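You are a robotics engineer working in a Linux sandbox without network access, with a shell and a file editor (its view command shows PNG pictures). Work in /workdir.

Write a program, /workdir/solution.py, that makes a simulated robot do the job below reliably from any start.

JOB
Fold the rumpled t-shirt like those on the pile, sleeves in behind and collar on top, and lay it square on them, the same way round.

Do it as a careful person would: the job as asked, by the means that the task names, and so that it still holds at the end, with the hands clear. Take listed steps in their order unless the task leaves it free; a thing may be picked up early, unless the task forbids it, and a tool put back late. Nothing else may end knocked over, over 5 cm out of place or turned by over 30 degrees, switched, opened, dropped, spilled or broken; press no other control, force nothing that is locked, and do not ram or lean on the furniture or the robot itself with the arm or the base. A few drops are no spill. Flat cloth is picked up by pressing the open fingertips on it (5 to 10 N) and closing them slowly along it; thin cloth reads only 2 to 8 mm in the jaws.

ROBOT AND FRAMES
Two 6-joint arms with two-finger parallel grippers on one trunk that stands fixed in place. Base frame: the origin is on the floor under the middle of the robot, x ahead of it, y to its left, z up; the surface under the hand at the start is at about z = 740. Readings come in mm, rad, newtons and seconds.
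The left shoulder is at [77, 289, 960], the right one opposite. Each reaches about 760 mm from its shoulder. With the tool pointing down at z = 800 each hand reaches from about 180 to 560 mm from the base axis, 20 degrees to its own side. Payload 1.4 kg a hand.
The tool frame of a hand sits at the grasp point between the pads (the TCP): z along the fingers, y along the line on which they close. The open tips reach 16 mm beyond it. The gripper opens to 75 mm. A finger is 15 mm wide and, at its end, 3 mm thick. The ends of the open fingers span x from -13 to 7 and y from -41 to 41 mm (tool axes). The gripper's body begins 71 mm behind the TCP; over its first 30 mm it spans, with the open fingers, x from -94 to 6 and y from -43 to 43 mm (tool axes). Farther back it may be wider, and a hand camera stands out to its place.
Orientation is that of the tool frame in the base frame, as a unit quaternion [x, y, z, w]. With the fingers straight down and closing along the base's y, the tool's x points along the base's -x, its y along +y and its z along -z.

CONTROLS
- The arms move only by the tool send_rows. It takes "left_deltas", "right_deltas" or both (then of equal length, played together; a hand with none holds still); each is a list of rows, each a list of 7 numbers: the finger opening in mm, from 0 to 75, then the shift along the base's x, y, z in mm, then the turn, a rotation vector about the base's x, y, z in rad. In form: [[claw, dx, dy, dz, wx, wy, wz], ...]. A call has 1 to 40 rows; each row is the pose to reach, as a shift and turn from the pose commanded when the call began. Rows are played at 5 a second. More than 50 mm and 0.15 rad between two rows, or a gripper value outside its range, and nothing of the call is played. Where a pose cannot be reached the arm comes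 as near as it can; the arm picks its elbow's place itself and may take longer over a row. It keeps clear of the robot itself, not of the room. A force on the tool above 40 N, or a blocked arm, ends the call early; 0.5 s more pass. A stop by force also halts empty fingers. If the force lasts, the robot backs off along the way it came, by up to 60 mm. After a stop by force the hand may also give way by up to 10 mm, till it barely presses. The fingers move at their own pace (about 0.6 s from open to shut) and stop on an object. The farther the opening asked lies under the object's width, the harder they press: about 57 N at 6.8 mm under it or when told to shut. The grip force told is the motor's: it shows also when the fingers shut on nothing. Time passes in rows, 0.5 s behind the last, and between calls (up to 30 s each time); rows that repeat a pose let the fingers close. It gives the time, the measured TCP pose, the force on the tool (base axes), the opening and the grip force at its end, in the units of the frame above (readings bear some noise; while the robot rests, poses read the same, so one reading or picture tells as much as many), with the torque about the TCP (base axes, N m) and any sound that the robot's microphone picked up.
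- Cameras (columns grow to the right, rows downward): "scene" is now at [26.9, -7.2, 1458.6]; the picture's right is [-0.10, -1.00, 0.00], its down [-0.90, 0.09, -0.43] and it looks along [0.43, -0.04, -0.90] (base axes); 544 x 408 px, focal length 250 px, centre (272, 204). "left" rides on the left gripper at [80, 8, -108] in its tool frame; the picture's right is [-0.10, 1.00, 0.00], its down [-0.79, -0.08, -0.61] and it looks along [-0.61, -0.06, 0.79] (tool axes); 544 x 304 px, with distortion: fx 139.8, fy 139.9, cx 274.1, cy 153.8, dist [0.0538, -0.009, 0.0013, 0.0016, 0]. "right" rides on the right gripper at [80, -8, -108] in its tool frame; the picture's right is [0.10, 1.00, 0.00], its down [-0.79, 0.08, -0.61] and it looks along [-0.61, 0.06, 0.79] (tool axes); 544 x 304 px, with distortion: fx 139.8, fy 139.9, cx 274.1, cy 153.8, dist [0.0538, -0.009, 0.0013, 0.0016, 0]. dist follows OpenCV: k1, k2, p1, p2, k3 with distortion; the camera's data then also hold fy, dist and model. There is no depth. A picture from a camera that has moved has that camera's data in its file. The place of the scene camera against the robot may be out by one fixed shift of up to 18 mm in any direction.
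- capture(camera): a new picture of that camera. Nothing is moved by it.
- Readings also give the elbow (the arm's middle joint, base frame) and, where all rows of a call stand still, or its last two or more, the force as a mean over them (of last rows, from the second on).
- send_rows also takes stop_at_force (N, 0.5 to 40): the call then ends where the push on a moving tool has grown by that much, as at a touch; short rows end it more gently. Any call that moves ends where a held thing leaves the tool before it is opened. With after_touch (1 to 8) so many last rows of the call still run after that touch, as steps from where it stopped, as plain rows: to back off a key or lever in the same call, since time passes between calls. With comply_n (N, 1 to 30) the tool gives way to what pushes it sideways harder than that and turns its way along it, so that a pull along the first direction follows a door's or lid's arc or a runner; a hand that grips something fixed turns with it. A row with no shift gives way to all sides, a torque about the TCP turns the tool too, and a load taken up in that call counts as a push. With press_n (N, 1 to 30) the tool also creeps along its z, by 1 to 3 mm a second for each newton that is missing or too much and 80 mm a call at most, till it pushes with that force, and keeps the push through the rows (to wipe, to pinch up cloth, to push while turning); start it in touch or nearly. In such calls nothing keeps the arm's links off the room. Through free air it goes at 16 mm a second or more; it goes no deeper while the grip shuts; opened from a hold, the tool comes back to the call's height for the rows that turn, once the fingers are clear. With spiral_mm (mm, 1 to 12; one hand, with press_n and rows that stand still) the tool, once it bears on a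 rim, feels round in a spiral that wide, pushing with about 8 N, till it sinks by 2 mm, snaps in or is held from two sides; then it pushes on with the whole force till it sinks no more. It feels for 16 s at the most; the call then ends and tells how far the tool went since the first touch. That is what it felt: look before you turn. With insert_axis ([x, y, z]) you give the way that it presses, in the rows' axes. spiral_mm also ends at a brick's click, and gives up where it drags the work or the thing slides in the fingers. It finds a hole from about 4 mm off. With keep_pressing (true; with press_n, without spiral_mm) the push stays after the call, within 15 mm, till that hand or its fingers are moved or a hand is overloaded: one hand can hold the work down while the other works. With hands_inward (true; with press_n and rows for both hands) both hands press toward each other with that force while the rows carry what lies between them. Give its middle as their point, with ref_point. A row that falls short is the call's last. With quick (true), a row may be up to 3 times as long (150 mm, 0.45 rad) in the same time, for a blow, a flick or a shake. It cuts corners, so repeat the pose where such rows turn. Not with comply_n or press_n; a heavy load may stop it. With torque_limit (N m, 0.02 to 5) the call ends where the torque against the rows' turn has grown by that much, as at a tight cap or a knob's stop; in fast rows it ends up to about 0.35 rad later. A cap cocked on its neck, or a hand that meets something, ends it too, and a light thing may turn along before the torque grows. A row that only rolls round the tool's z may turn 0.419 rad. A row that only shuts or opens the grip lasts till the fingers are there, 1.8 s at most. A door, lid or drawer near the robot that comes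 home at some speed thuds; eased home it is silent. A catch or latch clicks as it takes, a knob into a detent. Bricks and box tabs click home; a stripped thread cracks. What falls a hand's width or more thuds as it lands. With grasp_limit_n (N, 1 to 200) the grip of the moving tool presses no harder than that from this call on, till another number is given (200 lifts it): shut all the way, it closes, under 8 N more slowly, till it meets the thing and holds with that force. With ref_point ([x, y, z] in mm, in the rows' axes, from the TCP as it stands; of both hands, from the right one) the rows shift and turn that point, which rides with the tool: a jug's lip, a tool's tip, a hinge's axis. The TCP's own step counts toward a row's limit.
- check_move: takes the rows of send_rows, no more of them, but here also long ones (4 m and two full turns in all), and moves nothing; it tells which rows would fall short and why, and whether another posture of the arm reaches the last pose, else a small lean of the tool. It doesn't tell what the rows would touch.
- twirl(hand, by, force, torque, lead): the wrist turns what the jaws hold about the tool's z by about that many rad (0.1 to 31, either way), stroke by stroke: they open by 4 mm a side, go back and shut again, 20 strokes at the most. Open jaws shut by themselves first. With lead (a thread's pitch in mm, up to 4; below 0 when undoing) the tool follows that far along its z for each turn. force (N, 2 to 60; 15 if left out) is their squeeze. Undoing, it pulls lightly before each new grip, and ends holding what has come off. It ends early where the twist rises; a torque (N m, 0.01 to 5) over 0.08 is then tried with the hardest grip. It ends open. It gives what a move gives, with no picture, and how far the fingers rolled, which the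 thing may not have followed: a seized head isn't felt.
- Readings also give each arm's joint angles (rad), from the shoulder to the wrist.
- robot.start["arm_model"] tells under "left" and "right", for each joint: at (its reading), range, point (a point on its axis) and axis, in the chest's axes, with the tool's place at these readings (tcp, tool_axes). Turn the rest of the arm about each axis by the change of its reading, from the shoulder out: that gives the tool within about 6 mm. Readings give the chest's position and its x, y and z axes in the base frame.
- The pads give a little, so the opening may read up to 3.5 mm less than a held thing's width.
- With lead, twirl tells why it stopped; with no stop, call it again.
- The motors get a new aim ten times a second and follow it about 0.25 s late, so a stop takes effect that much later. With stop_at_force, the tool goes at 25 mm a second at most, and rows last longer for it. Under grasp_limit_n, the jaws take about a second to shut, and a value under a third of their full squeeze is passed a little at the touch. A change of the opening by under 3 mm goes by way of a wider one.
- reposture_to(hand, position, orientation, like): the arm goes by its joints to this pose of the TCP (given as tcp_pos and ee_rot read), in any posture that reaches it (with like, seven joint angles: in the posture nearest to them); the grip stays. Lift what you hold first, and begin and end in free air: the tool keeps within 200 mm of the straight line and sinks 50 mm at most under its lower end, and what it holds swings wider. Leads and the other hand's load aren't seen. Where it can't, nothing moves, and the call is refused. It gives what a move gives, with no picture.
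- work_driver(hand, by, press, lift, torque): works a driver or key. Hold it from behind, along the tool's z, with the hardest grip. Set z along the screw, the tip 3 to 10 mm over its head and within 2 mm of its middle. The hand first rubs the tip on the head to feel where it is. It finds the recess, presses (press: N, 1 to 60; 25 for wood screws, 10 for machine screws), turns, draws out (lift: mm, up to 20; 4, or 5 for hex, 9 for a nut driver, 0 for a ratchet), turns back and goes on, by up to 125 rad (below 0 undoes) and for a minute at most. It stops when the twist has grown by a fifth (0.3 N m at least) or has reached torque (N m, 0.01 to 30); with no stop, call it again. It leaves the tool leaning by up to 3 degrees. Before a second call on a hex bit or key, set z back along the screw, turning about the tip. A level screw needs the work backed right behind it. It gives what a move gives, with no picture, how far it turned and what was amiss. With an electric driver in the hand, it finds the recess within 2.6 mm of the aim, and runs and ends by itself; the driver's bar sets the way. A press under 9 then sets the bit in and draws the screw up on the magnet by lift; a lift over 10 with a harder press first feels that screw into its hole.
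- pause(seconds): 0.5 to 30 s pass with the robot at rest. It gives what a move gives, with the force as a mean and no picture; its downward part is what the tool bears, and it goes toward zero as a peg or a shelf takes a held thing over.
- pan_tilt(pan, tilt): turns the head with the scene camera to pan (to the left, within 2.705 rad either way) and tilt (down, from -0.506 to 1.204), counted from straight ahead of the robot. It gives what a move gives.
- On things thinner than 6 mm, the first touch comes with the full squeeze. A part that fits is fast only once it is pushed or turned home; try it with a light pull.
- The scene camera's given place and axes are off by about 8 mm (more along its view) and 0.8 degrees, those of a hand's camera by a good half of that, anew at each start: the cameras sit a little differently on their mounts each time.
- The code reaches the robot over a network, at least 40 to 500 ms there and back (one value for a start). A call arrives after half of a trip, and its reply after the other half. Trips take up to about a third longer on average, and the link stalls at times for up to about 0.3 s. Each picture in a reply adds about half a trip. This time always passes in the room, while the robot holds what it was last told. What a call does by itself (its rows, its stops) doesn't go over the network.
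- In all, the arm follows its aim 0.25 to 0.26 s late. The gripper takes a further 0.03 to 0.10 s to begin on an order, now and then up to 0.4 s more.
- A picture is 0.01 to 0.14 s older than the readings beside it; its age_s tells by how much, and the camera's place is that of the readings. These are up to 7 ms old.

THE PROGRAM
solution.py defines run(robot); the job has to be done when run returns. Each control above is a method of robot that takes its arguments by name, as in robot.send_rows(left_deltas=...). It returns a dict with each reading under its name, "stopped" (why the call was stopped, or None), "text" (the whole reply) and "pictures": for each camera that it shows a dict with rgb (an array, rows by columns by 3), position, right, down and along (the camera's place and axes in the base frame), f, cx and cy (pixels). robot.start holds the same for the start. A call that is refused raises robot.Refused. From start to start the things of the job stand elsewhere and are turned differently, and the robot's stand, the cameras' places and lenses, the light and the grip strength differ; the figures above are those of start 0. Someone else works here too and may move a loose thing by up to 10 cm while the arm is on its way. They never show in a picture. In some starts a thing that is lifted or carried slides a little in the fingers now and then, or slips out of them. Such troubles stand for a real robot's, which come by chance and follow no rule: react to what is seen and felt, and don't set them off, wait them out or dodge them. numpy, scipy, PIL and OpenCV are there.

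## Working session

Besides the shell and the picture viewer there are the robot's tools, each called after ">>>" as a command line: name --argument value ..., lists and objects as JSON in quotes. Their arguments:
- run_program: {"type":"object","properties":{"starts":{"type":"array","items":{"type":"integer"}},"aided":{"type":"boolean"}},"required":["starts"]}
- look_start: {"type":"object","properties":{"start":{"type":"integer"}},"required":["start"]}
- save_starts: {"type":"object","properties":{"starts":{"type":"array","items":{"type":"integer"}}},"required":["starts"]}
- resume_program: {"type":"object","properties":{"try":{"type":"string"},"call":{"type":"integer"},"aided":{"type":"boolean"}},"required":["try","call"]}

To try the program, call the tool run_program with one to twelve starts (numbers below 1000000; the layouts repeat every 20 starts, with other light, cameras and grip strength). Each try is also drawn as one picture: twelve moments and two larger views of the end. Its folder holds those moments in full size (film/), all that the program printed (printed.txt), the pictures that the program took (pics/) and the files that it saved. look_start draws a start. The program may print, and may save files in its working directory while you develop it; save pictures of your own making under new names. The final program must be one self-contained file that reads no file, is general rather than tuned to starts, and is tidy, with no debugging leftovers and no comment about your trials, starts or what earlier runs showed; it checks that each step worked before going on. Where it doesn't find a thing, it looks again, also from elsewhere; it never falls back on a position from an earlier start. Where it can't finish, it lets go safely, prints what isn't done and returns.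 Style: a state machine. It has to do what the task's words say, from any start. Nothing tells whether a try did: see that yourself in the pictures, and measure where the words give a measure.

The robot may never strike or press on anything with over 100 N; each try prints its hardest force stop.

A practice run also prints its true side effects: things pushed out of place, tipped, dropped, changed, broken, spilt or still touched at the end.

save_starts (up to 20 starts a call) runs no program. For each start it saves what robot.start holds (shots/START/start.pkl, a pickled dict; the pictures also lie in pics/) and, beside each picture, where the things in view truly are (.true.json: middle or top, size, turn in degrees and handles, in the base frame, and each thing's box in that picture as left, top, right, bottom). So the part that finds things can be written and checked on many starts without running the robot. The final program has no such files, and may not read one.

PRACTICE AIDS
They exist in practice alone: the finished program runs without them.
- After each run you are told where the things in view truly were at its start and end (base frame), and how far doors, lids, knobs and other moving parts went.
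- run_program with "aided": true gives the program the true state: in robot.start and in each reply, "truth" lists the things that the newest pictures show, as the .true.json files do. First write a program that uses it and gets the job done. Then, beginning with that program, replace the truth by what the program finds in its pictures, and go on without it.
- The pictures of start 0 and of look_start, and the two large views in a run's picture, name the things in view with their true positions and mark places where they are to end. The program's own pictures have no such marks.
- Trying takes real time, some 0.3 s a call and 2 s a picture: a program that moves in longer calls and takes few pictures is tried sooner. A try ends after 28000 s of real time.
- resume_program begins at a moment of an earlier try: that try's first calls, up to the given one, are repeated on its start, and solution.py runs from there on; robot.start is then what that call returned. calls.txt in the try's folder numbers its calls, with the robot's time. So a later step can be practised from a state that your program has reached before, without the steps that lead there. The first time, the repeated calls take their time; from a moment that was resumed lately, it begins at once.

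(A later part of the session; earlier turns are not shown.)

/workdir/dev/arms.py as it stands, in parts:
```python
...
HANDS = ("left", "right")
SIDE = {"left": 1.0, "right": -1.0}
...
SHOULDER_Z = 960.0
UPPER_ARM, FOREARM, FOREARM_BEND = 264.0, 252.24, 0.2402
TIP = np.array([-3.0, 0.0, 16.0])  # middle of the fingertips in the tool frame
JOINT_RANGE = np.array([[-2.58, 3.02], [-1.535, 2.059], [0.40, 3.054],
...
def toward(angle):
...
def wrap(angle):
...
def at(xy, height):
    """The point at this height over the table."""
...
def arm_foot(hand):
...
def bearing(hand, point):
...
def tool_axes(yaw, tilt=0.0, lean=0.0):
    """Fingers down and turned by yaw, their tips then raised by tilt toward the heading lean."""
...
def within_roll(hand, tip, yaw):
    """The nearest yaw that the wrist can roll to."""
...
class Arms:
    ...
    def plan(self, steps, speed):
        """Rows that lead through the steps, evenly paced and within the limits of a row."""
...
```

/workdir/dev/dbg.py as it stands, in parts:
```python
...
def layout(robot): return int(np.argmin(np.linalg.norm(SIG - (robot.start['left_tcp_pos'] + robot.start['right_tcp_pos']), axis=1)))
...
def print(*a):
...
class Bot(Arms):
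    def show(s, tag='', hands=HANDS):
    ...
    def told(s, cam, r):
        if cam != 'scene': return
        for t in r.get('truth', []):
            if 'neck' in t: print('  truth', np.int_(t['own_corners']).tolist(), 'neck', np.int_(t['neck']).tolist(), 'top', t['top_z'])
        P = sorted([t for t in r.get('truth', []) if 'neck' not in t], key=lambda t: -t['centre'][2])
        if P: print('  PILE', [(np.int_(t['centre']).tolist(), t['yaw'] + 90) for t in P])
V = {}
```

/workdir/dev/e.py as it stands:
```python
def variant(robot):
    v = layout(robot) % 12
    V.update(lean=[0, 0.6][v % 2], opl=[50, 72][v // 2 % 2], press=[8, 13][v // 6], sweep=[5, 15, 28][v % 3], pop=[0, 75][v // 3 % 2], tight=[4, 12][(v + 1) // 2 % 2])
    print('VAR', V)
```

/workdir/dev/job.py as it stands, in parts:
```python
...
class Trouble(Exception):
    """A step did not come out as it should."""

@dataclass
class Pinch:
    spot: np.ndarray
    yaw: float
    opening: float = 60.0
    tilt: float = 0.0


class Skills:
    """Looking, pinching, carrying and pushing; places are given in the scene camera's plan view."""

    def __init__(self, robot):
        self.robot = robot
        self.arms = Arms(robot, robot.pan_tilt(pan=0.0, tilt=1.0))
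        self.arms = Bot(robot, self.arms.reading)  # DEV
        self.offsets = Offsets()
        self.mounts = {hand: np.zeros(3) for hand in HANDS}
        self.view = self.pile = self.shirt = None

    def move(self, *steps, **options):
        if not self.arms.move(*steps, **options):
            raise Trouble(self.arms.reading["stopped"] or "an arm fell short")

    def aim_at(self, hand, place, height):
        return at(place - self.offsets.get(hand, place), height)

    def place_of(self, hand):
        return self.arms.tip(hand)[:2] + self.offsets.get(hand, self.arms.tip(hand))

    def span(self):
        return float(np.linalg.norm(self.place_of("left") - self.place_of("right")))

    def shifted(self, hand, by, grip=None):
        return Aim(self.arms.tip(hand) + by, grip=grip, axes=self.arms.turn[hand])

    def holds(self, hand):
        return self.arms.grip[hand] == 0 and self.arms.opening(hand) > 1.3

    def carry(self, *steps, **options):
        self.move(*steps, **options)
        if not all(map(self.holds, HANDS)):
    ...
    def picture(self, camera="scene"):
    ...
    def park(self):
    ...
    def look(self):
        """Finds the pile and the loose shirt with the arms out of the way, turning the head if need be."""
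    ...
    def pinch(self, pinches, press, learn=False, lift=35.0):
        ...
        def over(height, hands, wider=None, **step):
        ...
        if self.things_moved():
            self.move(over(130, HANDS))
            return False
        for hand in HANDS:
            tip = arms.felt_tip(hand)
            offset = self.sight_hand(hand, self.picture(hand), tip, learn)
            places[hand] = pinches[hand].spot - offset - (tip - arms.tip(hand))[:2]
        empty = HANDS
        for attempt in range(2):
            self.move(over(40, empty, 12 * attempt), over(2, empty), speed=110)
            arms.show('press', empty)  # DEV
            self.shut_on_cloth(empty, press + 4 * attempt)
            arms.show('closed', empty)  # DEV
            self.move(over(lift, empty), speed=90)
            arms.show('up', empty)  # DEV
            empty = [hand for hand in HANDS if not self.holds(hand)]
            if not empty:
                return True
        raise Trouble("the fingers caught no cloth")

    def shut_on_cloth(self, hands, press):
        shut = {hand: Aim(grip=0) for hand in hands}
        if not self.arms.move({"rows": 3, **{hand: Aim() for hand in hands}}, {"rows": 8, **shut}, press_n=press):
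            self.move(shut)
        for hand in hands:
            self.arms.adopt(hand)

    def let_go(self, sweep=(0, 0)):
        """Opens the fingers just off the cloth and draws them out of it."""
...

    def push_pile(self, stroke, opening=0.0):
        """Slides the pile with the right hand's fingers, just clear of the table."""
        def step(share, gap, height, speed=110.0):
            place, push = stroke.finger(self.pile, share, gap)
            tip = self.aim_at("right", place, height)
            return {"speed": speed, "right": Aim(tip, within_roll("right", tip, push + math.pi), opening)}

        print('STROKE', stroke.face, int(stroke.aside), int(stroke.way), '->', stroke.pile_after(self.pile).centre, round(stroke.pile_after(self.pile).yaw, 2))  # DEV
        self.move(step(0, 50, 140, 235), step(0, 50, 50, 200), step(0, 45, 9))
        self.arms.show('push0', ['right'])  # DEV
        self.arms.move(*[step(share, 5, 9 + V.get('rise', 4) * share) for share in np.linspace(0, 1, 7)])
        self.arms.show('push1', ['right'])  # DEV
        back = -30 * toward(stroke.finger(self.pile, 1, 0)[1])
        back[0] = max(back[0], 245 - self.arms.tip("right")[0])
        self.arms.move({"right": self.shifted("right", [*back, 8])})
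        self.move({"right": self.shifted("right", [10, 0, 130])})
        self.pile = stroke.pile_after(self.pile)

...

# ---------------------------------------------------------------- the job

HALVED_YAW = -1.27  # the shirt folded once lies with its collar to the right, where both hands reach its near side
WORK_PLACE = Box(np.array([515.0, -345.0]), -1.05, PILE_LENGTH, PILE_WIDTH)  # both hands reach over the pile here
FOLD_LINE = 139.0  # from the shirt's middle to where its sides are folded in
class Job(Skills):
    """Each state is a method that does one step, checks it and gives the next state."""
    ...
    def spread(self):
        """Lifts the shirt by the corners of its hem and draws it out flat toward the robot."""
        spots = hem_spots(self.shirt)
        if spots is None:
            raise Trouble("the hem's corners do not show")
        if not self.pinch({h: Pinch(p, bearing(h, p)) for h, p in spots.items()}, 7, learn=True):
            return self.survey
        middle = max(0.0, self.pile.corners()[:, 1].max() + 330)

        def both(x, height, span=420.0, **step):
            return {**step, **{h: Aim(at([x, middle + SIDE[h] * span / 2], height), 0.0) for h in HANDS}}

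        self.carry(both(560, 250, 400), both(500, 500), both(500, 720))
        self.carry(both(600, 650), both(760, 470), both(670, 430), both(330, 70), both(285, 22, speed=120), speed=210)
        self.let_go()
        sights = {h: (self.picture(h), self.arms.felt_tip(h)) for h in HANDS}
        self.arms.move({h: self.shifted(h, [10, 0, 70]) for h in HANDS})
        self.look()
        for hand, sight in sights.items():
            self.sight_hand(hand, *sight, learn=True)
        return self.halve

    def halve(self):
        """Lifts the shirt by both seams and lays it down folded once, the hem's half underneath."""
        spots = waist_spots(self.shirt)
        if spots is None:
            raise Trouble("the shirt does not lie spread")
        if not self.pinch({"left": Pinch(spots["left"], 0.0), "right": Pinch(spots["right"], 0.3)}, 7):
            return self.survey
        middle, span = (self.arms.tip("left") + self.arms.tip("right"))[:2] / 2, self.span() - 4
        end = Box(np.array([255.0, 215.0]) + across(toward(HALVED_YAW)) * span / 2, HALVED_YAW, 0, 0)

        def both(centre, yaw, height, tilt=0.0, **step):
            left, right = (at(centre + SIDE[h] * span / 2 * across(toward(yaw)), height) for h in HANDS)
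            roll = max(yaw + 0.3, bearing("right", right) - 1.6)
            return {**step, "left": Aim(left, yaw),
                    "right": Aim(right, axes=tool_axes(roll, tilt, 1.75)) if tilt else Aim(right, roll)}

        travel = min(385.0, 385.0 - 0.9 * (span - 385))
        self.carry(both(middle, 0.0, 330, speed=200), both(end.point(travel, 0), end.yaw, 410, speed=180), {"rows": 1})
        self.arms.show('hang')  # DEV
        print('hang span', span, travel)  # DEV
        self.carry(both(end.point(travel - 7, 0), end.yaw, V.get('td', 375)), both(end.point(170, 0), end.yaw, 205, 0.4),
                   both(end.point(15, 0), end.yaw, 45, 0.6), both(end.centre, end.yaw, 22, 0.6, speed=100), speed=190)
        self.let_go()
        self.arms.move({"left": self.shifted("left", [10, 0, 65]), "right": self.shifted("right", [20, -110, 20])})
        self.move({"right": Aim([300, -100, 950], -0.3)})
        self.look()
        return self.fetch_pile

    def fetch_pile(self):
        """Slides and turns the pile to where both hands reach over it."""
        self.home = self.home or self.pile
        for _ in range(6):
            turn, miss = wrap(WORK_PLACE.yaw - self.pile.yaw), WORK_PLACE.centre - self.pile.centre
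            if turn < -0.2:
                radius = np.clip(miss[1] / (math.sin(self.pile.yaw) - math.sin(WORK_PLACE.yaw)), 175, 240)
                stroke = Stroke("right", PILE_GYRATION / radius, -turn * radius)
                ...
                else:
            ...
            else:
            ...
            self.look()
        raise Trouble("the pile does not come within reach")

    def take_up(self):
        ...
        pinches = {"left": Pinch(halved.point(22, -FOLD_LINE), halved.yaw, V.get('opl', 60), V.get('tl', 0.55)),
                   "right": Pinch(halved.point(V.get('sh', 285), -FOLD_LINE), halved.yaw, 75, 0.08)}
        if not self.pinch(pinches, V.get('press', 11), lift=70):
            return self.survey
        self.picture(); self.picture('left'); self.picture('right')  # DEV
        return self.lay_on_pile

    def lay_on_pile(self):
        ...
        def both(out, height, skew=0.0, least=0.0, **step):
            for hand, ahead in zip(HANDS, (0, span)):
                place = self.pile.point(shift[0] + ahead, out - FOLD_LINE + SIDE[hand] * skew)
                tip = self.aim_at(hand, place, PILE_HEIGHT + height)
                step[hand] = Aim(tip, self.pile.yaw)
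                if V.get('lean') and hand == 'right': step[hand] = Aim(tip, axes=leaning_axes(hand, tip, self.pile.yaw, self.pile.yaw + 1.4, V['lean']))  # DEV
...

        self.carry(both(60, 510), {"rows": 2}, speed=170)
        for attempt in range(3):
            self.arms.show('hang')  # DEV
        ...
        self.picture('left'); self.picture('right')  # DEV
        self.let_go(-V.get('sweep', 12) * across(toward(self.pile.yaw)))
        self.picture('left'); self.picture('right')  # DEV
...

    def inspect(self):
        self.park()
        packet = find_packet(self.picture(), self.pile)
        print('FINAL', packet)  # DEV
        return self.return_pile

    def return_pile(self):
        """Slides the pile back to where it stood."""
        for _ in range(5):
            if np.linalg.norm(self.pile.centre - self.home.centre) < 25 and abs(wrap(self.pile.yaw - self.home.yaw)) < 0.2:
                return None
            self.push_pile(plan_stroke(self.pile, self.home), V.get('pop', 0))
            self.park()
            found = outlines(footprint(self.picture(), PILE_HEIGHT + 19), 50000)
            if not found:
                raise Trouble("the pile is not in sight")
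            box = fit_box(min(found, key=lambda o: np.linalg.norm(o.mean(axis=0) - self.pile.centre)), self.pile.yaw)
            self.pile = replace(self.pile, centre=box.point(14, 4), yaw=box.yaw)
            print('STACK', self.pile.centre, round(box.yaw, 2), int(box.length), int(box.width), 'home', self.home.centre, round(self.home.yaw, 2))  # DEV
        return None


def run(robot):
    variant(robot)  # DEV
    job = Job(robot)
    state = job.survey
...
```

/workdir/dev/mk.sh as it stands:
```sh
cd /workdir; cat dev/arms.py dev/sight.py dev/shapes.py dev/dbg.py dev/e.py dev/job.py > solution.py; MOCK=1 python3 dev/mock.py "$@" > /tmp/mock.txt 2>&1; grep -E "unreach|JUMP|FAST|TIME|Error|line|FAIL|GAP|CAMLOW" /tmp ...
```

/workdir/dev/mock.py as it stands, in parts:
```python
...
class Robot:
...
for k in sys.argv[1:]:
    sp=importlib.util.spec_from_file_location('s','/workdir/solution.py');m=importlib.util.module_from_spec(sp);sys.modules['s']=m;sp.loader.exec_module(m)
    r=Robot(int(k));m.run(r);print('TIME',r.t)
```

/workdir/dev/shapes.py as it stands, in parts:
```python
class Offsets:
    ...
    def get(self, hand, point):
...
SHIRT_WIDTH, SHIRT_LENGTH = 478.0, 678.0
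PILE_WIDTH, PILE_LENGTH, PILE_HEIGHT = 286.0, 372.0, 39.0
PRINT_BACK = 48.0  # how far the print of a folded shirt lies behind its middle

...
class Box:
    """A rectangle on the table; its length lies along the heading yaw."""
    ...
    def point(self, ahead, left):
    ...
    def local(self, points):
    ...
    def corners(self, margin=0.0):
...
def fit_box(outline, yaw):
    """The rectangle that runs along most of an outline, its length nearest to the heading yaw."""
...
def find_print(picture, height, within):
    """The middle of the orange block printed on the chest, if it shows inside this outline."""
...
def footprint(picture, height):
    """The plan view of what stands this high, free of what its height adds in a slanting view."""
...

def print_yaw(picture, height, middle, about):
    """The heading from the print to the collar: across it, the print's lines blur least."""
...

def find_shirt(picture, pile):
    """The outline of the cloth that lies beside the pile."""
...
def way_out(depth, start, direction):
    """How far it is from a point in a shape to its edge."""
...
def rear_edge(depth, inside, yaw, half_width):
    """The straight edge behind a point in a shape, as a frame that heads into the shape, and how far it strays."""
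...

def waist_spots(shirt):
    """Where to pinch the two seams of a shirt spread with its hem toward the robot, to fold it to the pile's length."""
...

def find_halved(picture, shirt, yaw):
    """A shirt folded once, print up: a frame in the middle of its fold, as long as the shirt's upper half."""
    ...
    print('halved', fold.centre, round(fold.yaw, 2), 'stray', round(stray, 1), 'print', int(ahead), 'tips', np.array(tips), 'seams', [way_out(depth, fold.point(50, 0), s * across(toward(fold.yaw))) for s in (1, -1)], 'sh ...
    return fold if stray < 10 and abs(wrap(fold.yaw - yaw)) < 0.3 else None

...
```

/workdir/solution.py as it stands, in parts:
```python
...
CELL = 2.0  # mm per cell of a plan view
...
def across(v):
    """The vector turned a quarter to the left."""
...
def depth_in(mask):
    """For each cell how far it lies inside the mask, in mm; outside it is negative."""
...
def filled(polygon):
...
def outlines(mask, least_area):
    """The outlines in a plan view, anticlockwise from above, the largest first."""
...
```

```bash
cd /workdir && cp dev/job.py dev/job018.py && cp dev/shapes.py dev/shapes018.py && python3 - <<'E'
import re
s=open('dev/shapes.py').read()
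a=s.index('def print_yaw'); b=s.index('def find_shirt'); s=s[:a]+s[b:]
a=s.index('def waist_spots'); b=s.index('def find_halved')
s=s[:a]+'''def waist_spots(picture, shirt):
    """Where to pinch the two seams of a shirt spread with its hem toward the robot, to fold it to the pile's length."""
    depth, middle = depth_in(filled(shirt)), find_print(picture, 4, shirt)
    near = shirt[shirt[:, 0] < shirt[:, 0].min() + 250]
    hem, stray = rear_edge(depth, (near.min(axis=0) + near.max(axis=0)) / 2, 0.0, 175)
    ahead = 280.0 if middle is None else np.clip(hem.local(middle)[0] - V.get('waist', 145), 255, 310)
    waist, left = hem.point(ahead, 0), across(toward(hem.yaw))
    seams = {hand: way_out(depth, waist, SIDE[hand] * left) for hand in HANDS}
    print('waist', hem.centre, round(hem.yaw, 2), round(stray, 1), seams, int(ahead), None if middle is None else hem.local(middle))  # DEV
    if stray > 15 or abs(hem.yaw) > 0.3 or min(seams.values()) < 160 or not 380 < sum(seams.values()) < 580:
        return None
    return {hand: waist + SIDE[hand] * (min(seams[hand], SHIRT_WIDTH / 2) - V.get('inset', 22)) * left for hand in HANDS}


'''+s[b:]
a=s.index('@dataclass\nclass Packet')
s=s[:a]+'''@dataclass
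class Packet:
    """How the folded shirt lies on the pile, in the pile's frame."""
    far: np.ndarray  # how far its left edge lies beyond the pile's, near the fold and near the shoulder
    beyond: np.ndarray  # how far anything lies beyond the pile's collar end, left side, fold and right side
    creases: float
    shift: np.ndarray  # of its print from that of the shirt below, None if it does not show


def stack_outline(picture, near):
    found = outlines(footprint(picture, PACKET_HEIGHT), 30000)
    return min(found, key=lambda outline: np.linalg.norm(outline.mean(axis=0) - near), default=None)


def find_packet(picture, pile):
    outline = stack_outline(picture, pile.centre)
    if outline is None:
        return None
    middle = find_print(picture, PACKET_HEIGHT, Box(pile.point(-PRINT_BACK, 0), pile.yaw, 220, 220).corners())
    edge, half = pile.local(outline), np.array([pile.length, pile.width]) / 2
    far = [np.mean([edge[np.abs(edge[:, 0] - ahead - step) < 5, 1].max(initial=0) for step in (-25, 0, 25)])
           for ahead in (-110, 80)]
    shade = cv2.GaussianBlur(picture.plan(np.log(picture.light), PACKET_HEIGHT), (0, 0), 3 / CELL)
    slope = np.hypot(*np.gradient(shade)) / CELL
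    plain = filled(Box(pile.point(-25, 15), pile.yaw, 270, 200).corners())
    plain &= ~filled(Box(pile.point(12 - PRINT_BACK, 0) if middle is None else middle + 12 * toward(pile.yaw), pile.yaw, 135, 150).corners())
    plain &= depth_in(picture.plan(picture.tint, PACKET_HEIGHT) > -0.3) > 14
    creases = float(np.sqrt(np.mean(slope[plain] ** 2)) * 1000) if plain.any() else math.inf
    return Packet(far - half[1], np.ravel([edge.max(axis=0) - half, -edge.min(axis=0) - half]), creases,
                  None if middle is None else pile.local(middle) + [PRINT_BACK, 0])


def find_stack(picture, expected):
    """The pile with the folded shirt on it, as a frame at the middle of that shirt's print."""
    outline = stack_outline(picture, expected.centre)
    if outline is None:
        return None
    box = fit_box(outline, expected.yaw)
    middle = find_print(picture, PACKET_HEIGHT, box.corners(-25))
    return replace(box, centre=box.point(-35, 0) if middle is None else middle)


# ---------------------------------------------------------------- sliding the pile

PILE_GYRATION = 18800.0  # mm²: a push that passes the middle at a distance d bends its way by d / this per mm


@dataclass
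class Stroke:
    """A push on the pile's left (1) or right (-1) side, so far ahead of its middle and so far off square."""
    side: int
    ahead: float
    slant: float
    way: float

    def pile_after(self, pile, share=1.0):
        push = self.slant - self.side * math.pi / 2
        turn = across([self.ahead, self.side * pile.width / 2]) @ toward(push) * self.way * share / PILE_GYRATION
        chord = self.way * share * np.sinc(turn / 2 / math.pi)
        return replace(pile, centre=pile.centre + chord * toward(pile.yaw + push + turn / 2), yaw=pile.yaw + turn)

    def finger(self, pile, share, gap):
        """Where the finger is, gap off the pile's side, and the heading that this side faces."""
        pile = self.pile_after(pile, share)
        return pile.point(self.ahead, self.side * (pile.width / 2 + gap)), pile.yaw + self.side * math.pi / 2

    def lack_of_room(self, pile):
        """By how much the finger would come too near to the robot, and too far from it."""
        path = np.array([self.finger(pile, share, gap)[0] for share, gap in ((0, 40), (0.35, 0), (0.7, 0), (1, 10))])
        return np.maximum([250 - path[:, 0].min(), np.linalg.norm(path - arm_foot("right"), axis=1).max() - 535], 0)


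def plan_stroke(pile, goal):
    """The first of the one or two strokes that bring the pile nearest to the goal."""
    def misses(p, sides):
        moved, lacks = pile, []
        for stroke in (Stroke(side, *p[3 * i:3 * i + 3]) for i, side in enumerate(sides)):
            lacks += [*stroke.lack_of_room(moved), 0.02 * stroke.ahead, 25 * stroke.slant, 0.03 * stroke.way]
            moved = stroke.pile_after(moved)
        return np.array([*(moved.centre - goal.centre), 150 * wrap(moved.yaw - goal.yaw), *lacks])

    plans = []
    for sides in ((1,), (-1,), (1, -1), (-1, 1)):
        limits = [[-160, -0.42, 5] * len(sides), [140, 0.42, 330] * len(sides)]
        if len(sides) == 2 and sides[0] * pile.local(goal.centre)[1] > 0:
            limits[1][2] = 70
        fit = least_squares(misses, [0, 0, 50] * len(sides), bounds=limits, x_scale=[50, 0.2, 50] * len(sides),
                            args=(sides,), max_nfev=40)
        plans.append((np.linalg.norm(fit.fun) + 10 * len(sides), Stroke(sides[0], *fit.x[:3])))
    return min(plans, key=lambda plan: plan[0])[1]
'''
s=s.replace("PRINT_BACK = 48.0","PACKET_HEIGHT = PILE_HEIGHT + 26\nPRINT_BACK = 48.0")
s=s.replace("""    return fold if stray < 10 and abs(wrap(fold.yaw - yaw)) < 0.3 else None""","""    fold.width = ahead
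    return fold if stray < 10 and abs(wrap(fold.yaw - yaw)) < 0.3 else None""")
open('dev/shapes.py','w').write(s)

s=open('dev/arms.py').read()
s=s.replace('''@dataclass
class Aim:''','''def within_reach(tips):
    """Both hands' raised fingertips, drawn toward the robot together as far as the arms' length asks."""
    beyond = max(np.linalg.norm(tips[h] - [*arm_foot(h), SHOULDER_Z]) for h in HANDS) - ARM_LENGTH
    return within_reach({h: tips[h] - [beyond + 1, 0, 0] for h in HANDS}) if beyond > 0 and tips["left"][0] > 250 else tips


@dataclass
class Aim:''').replace("TIP = np","ARM_LENGTH = 775.0\nTIP = np")
open('dev/arms.py','w').write(s)

s=open('dev/job.py').read()
s=s.replace("""            self.move(over(40, empty, 12 * attempt), over(2, empty), speed=110)
""","""            arms.move(over(40, empty, 12 * attempt), over(9, empty), speed=80)
""").replace('''{"rows": 3, **{hand: Aim() for hand in hands}}''','''{"rows": 7, **{hand: Aim() for hand in hands}}''')
a=s.index('    def push_pile'); b=s.index('# ---------------------------------------------------------------- the job')
s=s[:a]+'''    def push_pile(self, stroke):
        """Slides the pile with the straight edge of the right hand's shut fingers, just clear of the table."""
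        def step(share, gap, height, speed=110.0):
            place, facing = stroke.finger(self.pile, share, gap)
            tip = self.aim_at("right", place, height)
            return {"speed": speed, "right": Aim(tip, within_roll("right", tip, facing), 0)}

        print('STROKE', stroke.side, int(stroke.ahead), round(stroke.slant, 2), int(stroke.way), '->', stroke.pile_after(self.pile).centre, round(stroke.pile_after(self.pile).yaw, 2))  # DEV
        self.move(step(0, 45, 150, 235), step(0, 45, 50, 200), step(0, 40, V.get('ph', 12)))
        self.arms.show('push0', ['right'])  # DEV
        self.arms.move(*[step(share, -4 * stroke.side, V.get('ph', 12) + 2 * share) for share in np.linspace(0, 1, 7)])
        self.arms.show('push1', ['right'])  # DEV
        self.picture('right')  # DEV
        back = 30 * toward(stroke.finger(self.pile, 1, 0)[1])
        back[0] = max(back[0], 240 - self.arms.tip("right")[0])
        self.arms.move({"right": Aim(self.arms.tip("right") + [*back, 10])})
        self.arms.move({"right": Aim(self.arms.tip("right") + [10, 0, 140])})
        self.pile = stroke.pile_after(self.pile)


'''+s[b:]
s=s.replace("""WORK_PLACE = Box(np.array([515.0, -345.0]), -1.05, PILE_LENGTH, PILE_WIDTH)  # both hands reach over the pile here""","""WORK_Y, WORK_YAW = -340.0, -0.95  # both hands reach over the pile when it stands so""")
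s=s.replace("""            return {**step, **{h: Aim(at([x, middle + SIDE[h] * span / 2], height), 0.0) for h in HANDS}}

        self.carry(both(560, 250, 400), both(500, 500), both(500, 720))
        self.carry(both(600, 650), both(760, 470), both(670, 430), both(330, 70), both(285, 22, speed=120), speed=210)
""","""            tips = within_reach({h: at([x, middle + SIDE[h] * span / 2], height) for h in HANDS})
            return {**step, **{h: Aim(tips[h], 0.0) for h in HANDS}}

        self.carry(both(560, 250, 400), both(540, 500), both(560, 725), both(630, 720, speed=150))
        self.carry(both(710, 630), both(760, 530), both(780, 475), both(690, 440), both(500, 300), both(370, 140),
                   both(300, 45), both(285, 22, speed=120), speed=210)
""")
a=s.index('        end = Box(np.array([255.0'); b=s.index('        self.let_go()\n        self.arms.move({"left": self.shifted("left", [10, 0, 65])')
s=s[:a]+'''        end = Box(np.array([255.0, V.get('ey', 240)]) + across(toward(HALVED_YAW)) * span / 2, HALVED_YAW, 0, 0)

        def both(centre, yaw, height, tilt=0.0, **step):
            left, right = within_reach({h: at(centre + SIDE[h] * span / 2 * across(toward(yaw)), height) for h in HANDS}).values()
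            roll = max(yaw + 0.3, bearing("right", right) - 1.6)
            return {**step, "left": Aim(left, yaw),
                    "right": Aim(right, axes=tool_axes(roll, tilt, 1.75)) if tilt else Aim(right, roll)}

        def laying(left, height, tilt=0.0, **step):
            return both(end.point(left * V.get('trav', 1), 0), end.yaw, height, tilt, **step)

        self.carry(both(middle, 0.0, 360, speed=200), laying(385, 440, speed=180), {"rows": 2})
        self.arms.show('hang')  # DEV
        print('hang span', span)  # DEV
        self.carry(laying(335, 385), laying(258, 325, 0.3), laying(148, 222, 0.45), laying(62, 115, 0.6), laying(20, 55, 0.6),
                   laying(0, 22, 0.6, speed=100), speed=190)
'''+s[b:]
a=s.index('        for _ in range(6):\n            turn'); b=s.index('        raise Trouble("the pile does not come')
s=s[:a]+'''        goal = replace(self.home, centre=np.array([np.clip(self.home.centre[0] + 15, 450, 520), WORK_Y]), yaw=WORK_YAW)
        for _ in range(5):
            if np.all(np.abs([*(self.pile.centre - goal.centre), wrap(self.pile.yaw - goal.yaw)]) < [40, 30, 0.15]):
                return self.take_up
            self.push_pile(plan_stroke(self.pile, goal))
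            self.look()
'''+s[b:]
s=s.replace("halved.point(V.get('sh', 285), -FOLD_LINE)","halved.point(np.clip(428 - halved.width, 268, 295), V.get('ru', 0) - FOLD_LINE)")
a=s.index('        for attempt in range(3):'); b=s.index("        self.picture('left'); self.picture('right')  # DEV\n        self.let_go(-V")
s=s[:a]+'''        for attempt in range(2):
            self.arms.show('hang')  # DEV
            high, skew = 232 + np.clip(2.2 * beyond.mean() - shift[1], -70, 70), np.clip(beyond[0] - beyond[1], -30, 30)
            self.carry(both(110, 440), both(260, 100 + high, skew / 2), both(365, high, skew), speed=200)
            way = [both(250, 245), both(160, 210), both(75, 125)] if V.get('arc') else [both(232, 232)]
            self.carry(*way, both(15 + shift[1], 42, speed=170), both(shift[1], 26, speed=100), speed=200)
            self.arms.show('laid')  # DEV
            packet = find_packet(self.picture(), self.pile)
            print('PACKET', packet)  # DEV
            if attempt == 1 or (np.abs(packet.far).max() < 12 and packet.beyond.max() < 15):
                break
            beyond -= 0.7 * np.clip(packet.far, -35, 35)
            self.carry(both(60, 200), both(100, 400), both(60, 510), {"rows": 2})
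'''+s[b:]
s=s.replace("""            for hand, ahead in zip(HANDS, (0, span)):
                place = self.pile.point(shift[0] + ahead, out - FOLD_LINE + SIDE[hand] * skew)
                tip = self.aim_at(hand, place, PILE_HEIGHT + height)
""","""            places = {"left": self.pile.point(shift[0], out - FOLD_LINE + skew),
                      "right": self.pile.point(shift[0] + span, out - FOLD_LINE - skew + V.get('ru', 0))}
            for hand, tip in within_reach({h: self.aim_at(h, places[h], PILE_HEIGHT + height) for h in HANDS}).items():
""")
s=s.replace("""        self.picture('left'); self.picture('right')  # DEV
        self.let_go(-V""","""        self.let_go(-V""")
a=s.index('    def inspect'); b=s.index('def run(')
s=s[:a]+'''    def inspect(self):
        self.park()
        self.view = self.picture()
        packet = find_packet(self.view, self.pile)
        print('FINAL', packet)  # DEV
        return self.return_pile

    def return_pile(self):
        """Slides the pile back to where it stood."""
        stack = find_stack(self.view, self.pile)
        middle, twist = stack.local(self.pile.centre), self.pile.yaw - stack.yaw
        for _ in range(5):
            if np.linalg.norm(self.pile.centre - self.home.centre) < 18 and abs(wrap(self.pile.yaw - self.home.yaw)) < 0.12:
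                return None
            self.push_pile(plan_stroke(self.pile, self.home))
            self.park()
            stack = find_stack(self.picture(), self.pile)
            if stack is None:
                raise Trouble("the pile is not in sight")
            self.pile = replace(self.pile, centre=stack.point(*middle), yaw=stack.yaw + twist)
            print('STACK', self.pile.centre, round(self.pile.yaw, 2), int(stack.length), int(stack.width), 'home', self.home.centre, round(self.home.yaw, 2))  # DEV
        return None


'''+s[b:]
open('dev/job.py','w').write(s)
open('dev/e.py','w').write('''def variant(robot):
    v = layout(robot) % 12
    V.update(lean=[0, 0.6][v % 2], opl=[55, 72][v // 2 % 2], sweep=[5, 15, 28][v % 3], arc=v // 3 % 2, tight=[4, 12][(v + 1) // 2 % 2], ey=[225, 260][v // 6], trav=[1, 1.1][v // 6], ru=[0, 15][v // 4 % 2])
    print('VAR', V)
''')
s=open('dev/dbg.py').read()
s=s.replace("        if cam != 'scene': return\n","").replace("if 'neck' in t: print","if 'neck' in t and cam == 'scene': print")
open('dev/dbg.py','w').write(s)
E
cat dev/mock.py; sh dev/mk.sh 16; cat > /tmp/t.py <<'E'
import os;os.environ['MOCK']='1'
exec(open('/workdir/solution.py').read())
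for c,y in (((512,-552),-.05),((449,-577),-.08),((391,-497),-.08),((440,-406),-.12),((487,-448),-.12),((526,-533),-.16),((463,-537),.24),((450,-613),0),((540,-560),.1)):
    home=Box(np.array(c,float),y,372,286);goal=replace(home, centre=np.array([np.clip(home.centre[0] + 15, 450, 520), WORK_Y]), yaw=WORK_YAW);p=home;o=[]
    for g,tol in ((goal,[40,30,.15]),(home,[15,15,.12])):
        for i in range(5):
            if np.all(np.abs([*(p.centre-g.centre),p.yaw-g.yaw])<tol):break
            s=plan_stroke(p,g);l=s.lack_of_room(p);p=s.pile_after(p);o.append(f'{s.side} {s.ahead:.0f} {s.slant:.2f} {s.way:.0f} {l.max():.0f}>{p.centre.round()} {p.yaw:.2f}')
        o.append('#')
    print(c,y,' | '.join(o))
E
python3 /tmp/t.py
```

```text
# replays the scene pictures of an earlier run by state, to check reach, jumps and gaps
import pickle,json,sys,importlib.util,glob,numpy as np
sys.path.insert(0,'/workdir/dev')
from vis import load
from scipy.spatial.transform import Rotation as R
class Robot:
    class Refused(Exception): pass
    def __init__(s,k):
        s.start=pickle.load(open(f'/workdir/shots/{k}/start.pkl','rb'));s.t=0;s.now=dict(s.start);s.S=sorted(glob.glob(f'/workdir/runs/017_start{k}/pics/*scene.png'));s.n={}
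    def send_rows(s,**k):
        for h in('left','right'):
            if h+'_deltas' in k:
                a=np.array([[0]*7]+k[h+'_deltas']);d=np.linalg.norm(np.diff(a[:,1:4],axis=0),axis=1).max();n=len(a)-1
                if d>50: print('TOO FAST',d)
                s.now[h+'_tcp_pos']=list(s.now[h+'_tcp_pos']+a[-1,1:4]);s.now[h+'_ee_rot']=list((R.from_rotvec(a[-1,4:])*R.from_quat(s.now[h+'_ee_rot'])).as_quat());s.now[h+'_opening']=max(3,a[-1,0])
        s.t+=n*0.2+0.5
        return {**s.now,'time_s':round(s.t,1)}
    def capture(s,camera):
        if camera!='scene': return s.now
        f=sys._getframe()
        while f.f_back.f_code.co_name!='run': f=f.f_back
        st=f.f_code.co_name;i=s.n[st]=s.n.get(st,-1)+1
        L=dict(survey=[1],spread=[1,4],halve=[4,6],fetch_pile=[7,8],take_up=[8],lay_on_pile=[-2],inspect=[-2],return_pile=[-1,1]).get(st,[-2])
        if st=='fetch_pile' and i>0: m.WORK_PLACE.centre=f.f_locals['self'].pile.centre
        return {**s.now,'pictures':{'scene':load(s.S[L[min(i,len(L)-1)]])}}
    def __getattr__(s,n): return lambda **k:s.now
for k in sys.argv[1:]:
    sp=importlib.util.spec_from_file_location('s','/workdir/solution.py');m=importlib.util.module_from_spec(sp);sys.modules['s']=m;sp.loader.exec_module(m)
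    r=Robot(int(k));m.run(r);print('TIME',r.t)
  CAMLOW left 754 [673.4  84.4 749. ]
  CAMLOW left 767 [673.4  84.4 775. ]
  File "/workdir/dev/mock.py", line 29, in <module>
    r=Robot(int(k));m.run(r);print('TIME',r.t)
  File "/workdir/solution.py", line 1091, in run
  File "/workdir/solution.py", line 977, in halve
TypeError: waist_spots() missing 1 required positional argument: 'shirt'
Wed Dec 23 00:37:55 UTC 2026
(512, -552) -0.05 -1 -43 0.36 198 54>[ 543. -364.] -1.00 | # | 1 -160 0.40 193 41>[ 520. -549.] -0.05 | #
(449, -577) -0.08 -1 -19 0.38 234 44>[ 481. -353.] -0.96 | # | 1 -132 0.37 234 0>[ 448. -577.] -0.07 | #
(391, -497) -0.08 -1 -74 0.15 173 0>[ 450. -340.] -0.95 | # | 1 -117 0.15 173 0>[ 390. -497.] -0.08 | #
(440, -406) -0.12 -1 -145 0.28 82 6>[ 458. -328.] -0.90 | # | -1 62 -0.01 39 0>[ 487. -303.] -0.77 | 1 -107 0.01 116 0>[ 440. -406.] -0.12 | #
(487, -448) -0.12 -1 -92 0.37 112 0>[ 504. -340.] -0.94 | # | -1 140 -0.05 22 0>[ 521. -327.] -0.78 | 1 -123 0.17 128 1>[ 487. -447.] -0.12 | #
(526, -533) -0.16 -1 -32 0.42 176 41>[ 552. -363.] -0.98 | # | 1 -160 0.42 176 45>[ 526. -532.] -0.15 | #
(463, -537) 0.24 -1 -82 0.23 200 33>[ 487. -351.] -0.96 | # | 1 -149 0.23 200 0>[ 462. -537.] 0.24 | #
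(450, -613) 0 -1 -22 0.32 269 82>[ 489. -357.] -0.95 | # | 1 -117 0.32 268 0>[ 449. -613.] 0.00 | #
(540, -560) 0.1 -1 -63 0.39 190 90>[ 555. -381.] -1.04 | -1 140 0.42 18 0>[ 565. -366.] -0.97 | -1 119 0.40 5 0>[ 567. -361.] -0.95 | -1 74 0.40 5 0>[ 570. -357.] -0.95 | -1 64 0.41 5 0>[ 573. -353.] -0.95 | # | 1 -155 0.36 208 64>[ 560. -551.] 0.09 | 1 39 -0.34 13 0>[ 556. -564.] 0.10 | 1 23 -0.13 5 0>[ 556. -569.] 0.10 | 1 20 -0.13 5 0>[ 556. -574.] 0.10 | 1 19 -0.13 5 0>[ 556. -579.] 0.10 | #
```

```bash
cd /workdir && python3 - <<'E'
s=open('dev/shapes.py').read()
s=s.replace("""        return np.maximum([250 - path[:, 0].min(), np.linalg.norm(path - arm_foot("right"), axis=1).max() - 535], 0)""","""        farthest = np.linalg.norm(path - arm_foot("right"), axis=1).max()
        return np.maximum([250 - path[:, 0].min(), (farthest - (550 if self.side > 0 else 600)) / 2], 0)""")
s=s.replace("np.linalg.norm(fit.fun) + 10 * len(sides)","np.linalg.norm(fit.fun) + 14 * len(sides)")
open('dev/shapes.py','w').write(s)
s=open('dev/job.py').read()
s=s.replace("waist_spots(self.shirt)","waist_spots(self.view, self.shirt)").replace("self.home.centre[0] + 15, 450, 520","self.home.centre[0] + 30, 450, 540")
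open('dev/job.py','w').write(s)
s=open('dev/mock.py').read()
s=s.replace("""        if st=='fetch_pile' and i>0: m.WORK_PLACE.centre=f.f_locals['self'].pile.centre
""","").replace("fetch_pile=[7,8]","fetch_pile=[8]")
s=s.replace("    r=Robot(int(k));","""    look=m.Skills.look
    def look2(s):
        p=s.pile;look(s)
        if sys._getframe(1).f_code.co_name=='fetch_pile':
            s.pile=p
    m.Skills.look=look2;lay=m.Job.lay_on_pile
    def lay_on_pile(s):
        if os.environ.get('P'): x,y,a=eval(os.environ['P']);s.pile=m.Box(np.array([x,y],float),a,372,286)
        return lay(s)
    m.Job.lay_on_pile=lay_on_pile
    r=Robot(int(k));""").replace("import pickle,","import os,pickle,")
open('dev/mock.py','w').write(s)
E
sed -i 's/+ 15, 450, 520/+ 30, 450, 540/' /tmp/t.py; sh dev/mk.sh 16; python3 /tmp/t.py; for p in 450,-340,-0.95 420,-365,-0.8 570,-365,-0.8 570,-320,-1.1; do echo $p; P=$p sh dev/mk.sh 16 17 | grep -v CAMLOW; done
```

```text
  CAMLOW left 754 [673.4  84.4 749. ]
  CAMLOW left 767 [673.4  84.4 775. ]
  CAMLOW left 779 [333.8 220.2 749. ]
TIME 176.0
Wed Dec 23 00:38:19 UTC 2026
(512, -552) -0.05 -1 -27 0.36 221 0>[ 541. -340.] -0.94 | # | 1 -136 0.36 220 14>[ 513. -551.] -0.05 | #
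(449, -577) -0.08 -1 -14 0.38 246 0>[ 480. -340.] -0.94 | # | 1 -128 0.38 246 0>[ 448. -577.] -0.07 | #
(391, -497) -0.08 -1 -74 0.15 173 0>[ 450. -340.] -0.95 | # | 1 -117 0.15 173 0>[ 390. -497.] -0.08 | #
(440, -406) -0.12 -1 -156 0.13 86 6>[ 472. -329.] -0.91 | # | 1 -160 0.04 94 0>[ 429. -409.] -0.14 | #
(487, -448) -0.12 -1 -103 0.25 115 0>[ 518. -340.] -0.95 | # | 1 -160 0.20 119 0>[ 479. -450.] -0.13 | #
(526, -533) -0.16 -1 -15 0.42 198 0>[ 548. -341.] -0.91 | # | 1 -143 0.42 197 13>[ 527. -532.] -0.15 | #
(463, -537) 0.24 -1 -79 0.20 211 0>[ 494. -340.] -0.95 | # | 1 -136 0.19 211 0>[ 462. -537.] 0.24 | #
(450, -613) 0 -1 -14 0.35 284 11>[ 482. -341.] -0.94 | # | 1 -119 0.35 284 0>[ 449. -613.] 0.00 | #
(540, -560) 0.1 -1 -34 0.40 227 22>[ 545. -343.] -0.95 | # | 1 -156 0.40 226 13>[ 541. -559.] 0.10 | #
450,-340,-0.95
  GAP 16 [1 8 1] [ 246.8 -303.8  940. ] [ 411.4 -490.4  940. ]
TIME 173.60000000000002
TIME 174.00000000000009
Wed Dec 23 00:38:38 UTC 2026
420,-365,-0.8
  GAP 23 [17 10  4] [ 257.1 -319.5 1289. ] [ 448.8 -480.5 1289. ]
  GAP 13 [14  6  0] [ 214.  -360.5  805. ] [ 406.1 -522.1  805. ]
  GAP 7 [2 8 1] [ 239.8 -335.9  909.4] [ 431.7 -497.1  909.4]
  GAP 13 [15  6  0] [ 214.  -360.5  805. ] [ 406.1 -522.1  805. ]
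  GAP 0 [1 6 0] [ 203.2 -371.   817. ] [ 395.3 -532.5  817. ]
  GAP -24 [1 8 1] [ 213.2 -361.   940. ] [ 405.3 -522.5  940. ]
TIME 173.4
  GAP 0 [2 6 0] [ 200.  -366.7  817. ] [ 402.7 -557.9  817. ]
  GAP 0 [0 9 0] [ 205.  -361.7  905. ] [ 407.7 -552.9  905. ]
TIME 176.80000000000004
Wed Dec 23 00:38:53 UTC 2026
570,-365,-0.8
TIME 177.20000000000002
TIME 177.39999999999998
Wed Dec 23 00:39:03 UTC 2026
570,-320,-1.1
TIME 169.60000000000002
TIME 174.20000000000007
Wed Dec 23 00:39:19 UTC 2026
```

```bash
cd /workdir && sed -i 's/+ 30, 450, 540/+ 30, 475, 540/; s/WORK_Y, WORK_YAW = -340.0, -0.95/WORK_Y, WORK_YAW = -338.0, -1.0/' dev/job.py && sh dev/mk.sh 16
```

```text
  CAMLOW left 754 [673.4  84.4 749. ]
  CAMLOW left 767 [673.4  84.4 775. ]
  CAMLOW left 779 [333.8 220.2 749. ]
TIME 176.0
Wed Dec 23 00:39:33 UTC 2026
```

>>> run_program --starts '[0,1,14,3,16,17,6,7,8,9,10,11]' --aided true

```text
start 0: the program ran to its end; ended at 169 s after 82 calls; force stops 1, the hardest at 40 N; side effects: none; picture: runs/019_start0/film.png
truly, at the start (base frame, mm): blue t-shirt middle [454.0, 0.0, 753.0], its own corners (two of the hem, then the upper outer ends) [[685.0, 111.0, 742.0], [616.0, -321.0, 742.0], [287.0, -79.0, 741.0], [340.0, -78.0, 751.0]], the middle of its top edge [347.0, 169.0, 747.0], 46% lying open
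truly, at the end (base frame, mm): blue t-shirt middle [446.0, -537.0, 797.0], its own corners (two of the hem, then the upper outer ends) [[531.0, -543.0, 783.0], [563.0, -586.0, 781.0], [533.0, -515.0, 786.0], [496.0, -587.0, 780.0]], the middle of its top edge [627.0, -520.0, 781.0], 26% lying open; folded blue t-shirt middle [512.0, -529.0, 749.0], turned -90.0 degrees; folded blue t-shirt middle [510.0, -529.0, 769.0], turned -86.0 degrees

start 1: the program ran to its end; ended at 243 s after 98 calls; force stops 0; side effects: none; picture: runs/019_start1/film.png
truly, at the start (base frame, mm): blue t-shirt middle [454.0, 5.0, 753.0], its own corners (two of the hem, then the upper outer ends) [[681.0, 125.0, 742.0], [627.0, -310.0, 742.0], [290.0, -80.0, 741.0], [342.0, -77.0, 751.0]], the middle of its top edge [340.0, 170.0, 747.0], 46% lying open
truly, at the end (base frame, mm): blue t-shirt middle [417.0, -565.0, 793.0], its own corners (two of the hem, then the upper outer ends) [[554.0, -527.0, 781.0], [533.0, -583.0, 781.0], [491.0, -510.0, 794.0], [453.0, -592.0, 786.0]], the middle of its top edge [586.0, -596.0, 781.0], 28% lying open; folded blue t-shirt middle [439.0, -563.0, 769.0], turned -95.0 degrees; folded blue t-shirt middle [445.0, -570.0, 749.0], turned -95.0 degrees

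start 14: the program ran to its end; ended at 216 s after 94 calls; force stops 0; side effects: none; picture: runs/019_start14/film.png
truly, at the start (base frame, mm): blue t-shirt middle [411.0, 14.0, 753.0], its own corners (two of the hem, then the upper outer ends) [[651.0, 105.0, 742.0], [544.0, -320.0, 742.0], [237.0, -50.0, 741.0], [290.0, -54.0, 751.0]], the middle of its top edge [318.0, 191.0, 747.0], 46% lying open
truly, at the end (base frame, mm): blue t-shirt middle [455.0, -592.0, 792.0], its own corners (two of the hem, then the upper outer ends) [[532.0, -574.0, 796.0], [536.0, -679.0, 787.0], [553.0, -600.0, 782.0], [530.0, -601.0, 784.0]], the middle of its top edge [627.0, -597.0, 781.0], 31% lying open; folded blue t-shirt middle [463.0, -575.0, 769.0], turned -88.0 degrees; folded blue t-shirt middle [468.0, -570.0, 749.0], turned -90.0 degrees

start 3: the program ran to its end; ended at 178 s after 74 calls; force stops 0; side effects: none; picture: runs/019_start3/film.png
truly, at the start (base frame, mm): blue t-shirt middle [385.0, 79.0, 753.0], its own corners (two of the hem, then the upper outer ends) [[630.0, 154.0, 742.0], [496.0, -263.0, 742.0], [208.0, 26.0, 741.0], [260.0, 20.0, 751.0]], the middle of its top edge [304.0, 262.0, 747.0], 46% lying open; folded blue t-shirt middle [393.0, -491.0, 769.0], turned -93.0 degrees
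truly, at the end (base frame, mm): blue t-shirt middle [396.0, -508.0, 791.0], its own corners (two of the hem, then the upper outer ends) [[529.0, -458.0, 781.0], [517.0, -595.0, 784.0], [473.0, -517.0, 785.0], [467.0, -486.0, 786.0]], the middle of its top edge [568.0, -511.0, 781.0], 31% lying open; folded blue t-shirt middle [402.0, -488.0, 769.0], turned -87.0 degrees; folded blue t-shirt middle [407.0, -492.0, 749.0], turned -91.0 degrees

start 16: the program ran to its end; ended at 154 s after 69 calls; force stops 0; side effects: none; picture: runs/019_start16/film.png
truly, at the start (base frame, mm): blue t-shirt middle [448.0, 31.0, 753.0], its own corners (two of the hem, then the upper outer ends) [[671.0, 158.0, 742.0], [631.0, -278.0, 742.0], [286.0, -59.0, 741.0], [339.0, -54.0, 751.0]], the middle of its top edge [329.0, 192.0, 747.0], 46% lying open
truly, at the end (base frame, mm): blue t-shirt middle [445.0, -518.0, 794.0], its own corners (two of the hem, then the upper outer ends) [[558.0, -476.0, 785.0], [504.0, -520.0, 793.0], [532.0, -477.0, 798.0], [553.0, -545.0, 782.0]], the middle of its top edge [626.0, -562.0, 781.0], 29% lying open; folded blue t-shirt middle [453.0, -519.0, 769.0], turned -91.0 degrees; folded blue t-shirt middle [458.0, -525.0, 749.0], turned -94.0 degrees

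start 17: the program ran to its end; ended at 162 s after 76 calls; force stops 0; side effects: none; picture: runs/019_start17/film.png
truly, at the start (base frame, mm): blue t-shirt middle [453.0, 25.0, 753.0], its own corners (two of the hem, then the upper outer ends) [[698.0, 103.0, 742.0], [569.0, -316.0, 742.0], [277.0, -30.0, 741.0], [329.0, -37.0, 751.0]], the middle of its top edge [370.0, 207.0, 747.0], 46% lying open
truly, at the end (base frame, mm): blue t-shirt middle [346.0, -508.0, 794.0], its own corners (two of the hem, then the upper outer ends) [[330.0, -590.0, 791.0], [291.0, -467.0, 802.0], [424.0, -459.0, 792.0], [461.0, -533.0, 781.0]], the middle of its top edge [558.0, -533.0, 781.0], 29% lying open; folded blue t-shirt middle [429.0, -509.0, 769.0], turned -84.0 degrees; folded blue t-shirt middle [433.0, -508.0, 749.0], turned -87.0 degrees

start 6: the program ran to its end; ended at 163 s after 72 calls; force stops 0; side effects: none; picture: runs/019_start6/film.png
truly, at the start (base frame, mm): blue t-shirt middle [374.0, 7.0, 753.0], its own corners (two of the hem, then the upper outer ends) [[605.0, 119.0, 742.0], [537.0, -314.0, 742.0], [207.0, -73.0, 741.0], [260.0, -71.0, 751.0]], the middle of its top edge [266.0, 175.0, 747.0], 46% lying open; folded blue t-shirt middle [422.0, -524.0, 769.0], turned -87.0 degrees; folded blue t-shirt middle [427.0, -530.0, 749.0], turned -90.0 degrees
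truly, at the end (base frame, mm): blue t-shirt middle [401.0, -505.0, 791.0], its own corners (two of the hem, then the upper outer ends) [[539.0, -428.0, 781.0], [487.0, -485.0, 794.0], [491.0, -436.0, 787.0], [459.0, -527.0, 780.0]], the middle of its top edge [585.0, -509.0, 781.0], 28% lying open; folded blue t-shirt middle [426.0, -506.0, 769.0], turned -86.0 degrees; folded blue t-shirt middle [432.0, -507.0, 749.0], turned -91.0 degrees

start 7: the program ran to its end; ended at 158 s after 73 calls; force stops 0; side effects: none; picture: runs/019_start7/film.png
truly, at the start (base frame, mm): blue t-shirt middle [475.0, 52.0, 753.0], its own corners (two of the hem, then the upper outer ends) [[710.0, 153.0, 742.0], [624.0, -276.0, 742.0], [305.0, -21.0, 741.0], [357.0, -22.0, 751.0]], the middle of its top edge [374.0, 224.0, 747.0], 45% lying open
truly, at the end (base frame, mm): blue t-shirt middle [482.0, -483.0, 792.0], its own corners (two of the hem, then the upper outer ends) [[572.0, -474.0, 781.0], [546.0, -528.0, 794.0], [538.0, -411.0, 793.0], [518.0, -495.0, 781.0]], the middle of its top edge [671.0, -510.0, 781.0], 30% lying open; folded blue t-shirt middle [493.0, -489.0, 769.0], turned -90.0 degrees; folded blue t-shirt middle [497.0, -495.0, 749.0], turned -94.0 degrees

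start 8: the program ran to its end; ended at 269 s after 115 calls; force stops 1, the hardest at 41 N; side effects: none; picture: runs/019_start8/film.png
truly, at the start (base frame, mm): blue t-shirt middle [445.0, 0.0, 753.0], its own corners (two of the hem, then the upper outer ends) [[680.0, 104.0, 742.0], [597.0, -326.0, 742.0], [276.0, -74.0, 741.0], [328.0, -74.0, 751.0]], the middle of its top edge [343.0, 172.0, 747.0], 45% lying open
truly, at the end (base frame, mm): blue t-shirt middle [403.0, -547.0, 796.0], its own corners (two of the hem, then the upper outer ends) [[334.0, -610.0, 781.0], [326.0, -482.0, 800.0], [452.0, -486.0, 796.0], [574.0, -577.0, 781.0]], the middle of its top edge [596.0, -615.0, 781.0], 27% lying open; folded blue t-shirt middle [470.0, -540.0, 769.0], turned -84.0 degrees; folded blue t-shirt middle [472.0, -539.0, 749.0], turned -87.0 degrees

start 9: the program ran to its end; ended at 176 s after 73 calls; force stops 0; side effects: none; picture: runs/019_start9/film.png
truly, at the start (base frame, mm): blue t-shirt middle [395.0, 51.0, 753.0], its own corners (two of the hem, then the upper outer ends) [[626.0, 163.0, 742.0], [557.0, -270.0, 742.0], [228.0, -28.0, 741.0], [281.0, -27.0, 751.0]], the middle of its top edge [287.0, 220.0, 747.0], 46% lying open
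truly, at the end (base frame, mm): blue t-shirt middle [472.0, -511.0, 793.0], its own corners (two of the hem, then the upper outer ends) [[612.0, -422.0, 781.0], [553.0, -572.0, 783.0], [489.0, -647.0, 772.0], [568.0, -509.0, 786.0]], the middle of its top edge [630.0, -540.0, 782.0], 28% lying open; folded blue t-shirt middle [467.0, -484.0, 769.0], turned -96.0 degrees; folded blue t-shirt middle [471.0, -495.0, 749.0], turned -99.0 degrees

start 10: the program ran to its end; ended at 217 s after 94 calls; force stops 0; side effects: none; picture: runs/019_start10/film.png
truly, at the start (base frame, mm): blue t-shirt middle [377.0, 112.0, 753.0], its own corners (two of the hem, then the upper outer ends) [[596.0, 245.0, 742.0], [569.0, -192.0, 742.0], [218.0, 16.0, 741.0], [270.0, 23.0, 751.0]], the middle of its top edge [253.0, 269.0, 747.0], 45% lying open; folded blue t-shirt middle [419.0, -412.0, 769.0], turned -96.0 degrees
truly, at the end (base frame, mm): blue t-shirt middle [370.0, -401.0, 791.0], its own corners (two of the hem, then the upper outer ends) [[461.0, -375.0, 782.0], [510.0, -431.0, 781.0], [468.0, -364.0, 784.0], [391.0, -437.0, 780.0]], the middle of its top edge [541.0, -423.0, 782.0], 28% lying open; folded blue t-shirt middle [433.0, -409.0, 769.0], turned -97.0 degrees; folded blue t-shirt middle [436.0, -417.0, 749.0], turned -98.0 degrees

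start 11: the program ran to its end; ended at 224 s after 94 calls; force stops 0; side effects: none; picture: runs/019_start11/film.png
truly, at the start (base frame, mm): blue t-shirt middle [431.0, 34.0, 753.0], its own corners (two of the hem, then the upper outer ends) [[674.0, 115.0, 742.0], [550.0, -306.0, 742.0], [255.0, -23.0, 741.0], [307.0, -28.0, 751.0]], the middle of its top edge [346.0, 215.0, 747.0], 46% lying open; folded blue t-shirt middle [467.0, -554.0, 769.0], turned -89.0 degrees; folded blue t-shirt middle [473.0, -562.0, 749.0], turned -92.0 degrees
truly, at the end (base frame, mm): blue t-shirt middle [451.0, -595.0, 789.0], its own corners (two of the hem, then the upper outer ends) [[600.0, -517.0, 781.0], [561.0, -662.0, 786.0], [475.0, -690.0, 786.0], [519.0, -591.0, 780.0]], the middle of its top edge [632.0, -609.0, 781.0], 31% lying open; folded blue t-shirt middle [462.0, -569.0, 769.0], turned -91.0 degrees; folded blue t-shirt middle [470.0, -567.0, 749.0], turned -91.0 degrees
```

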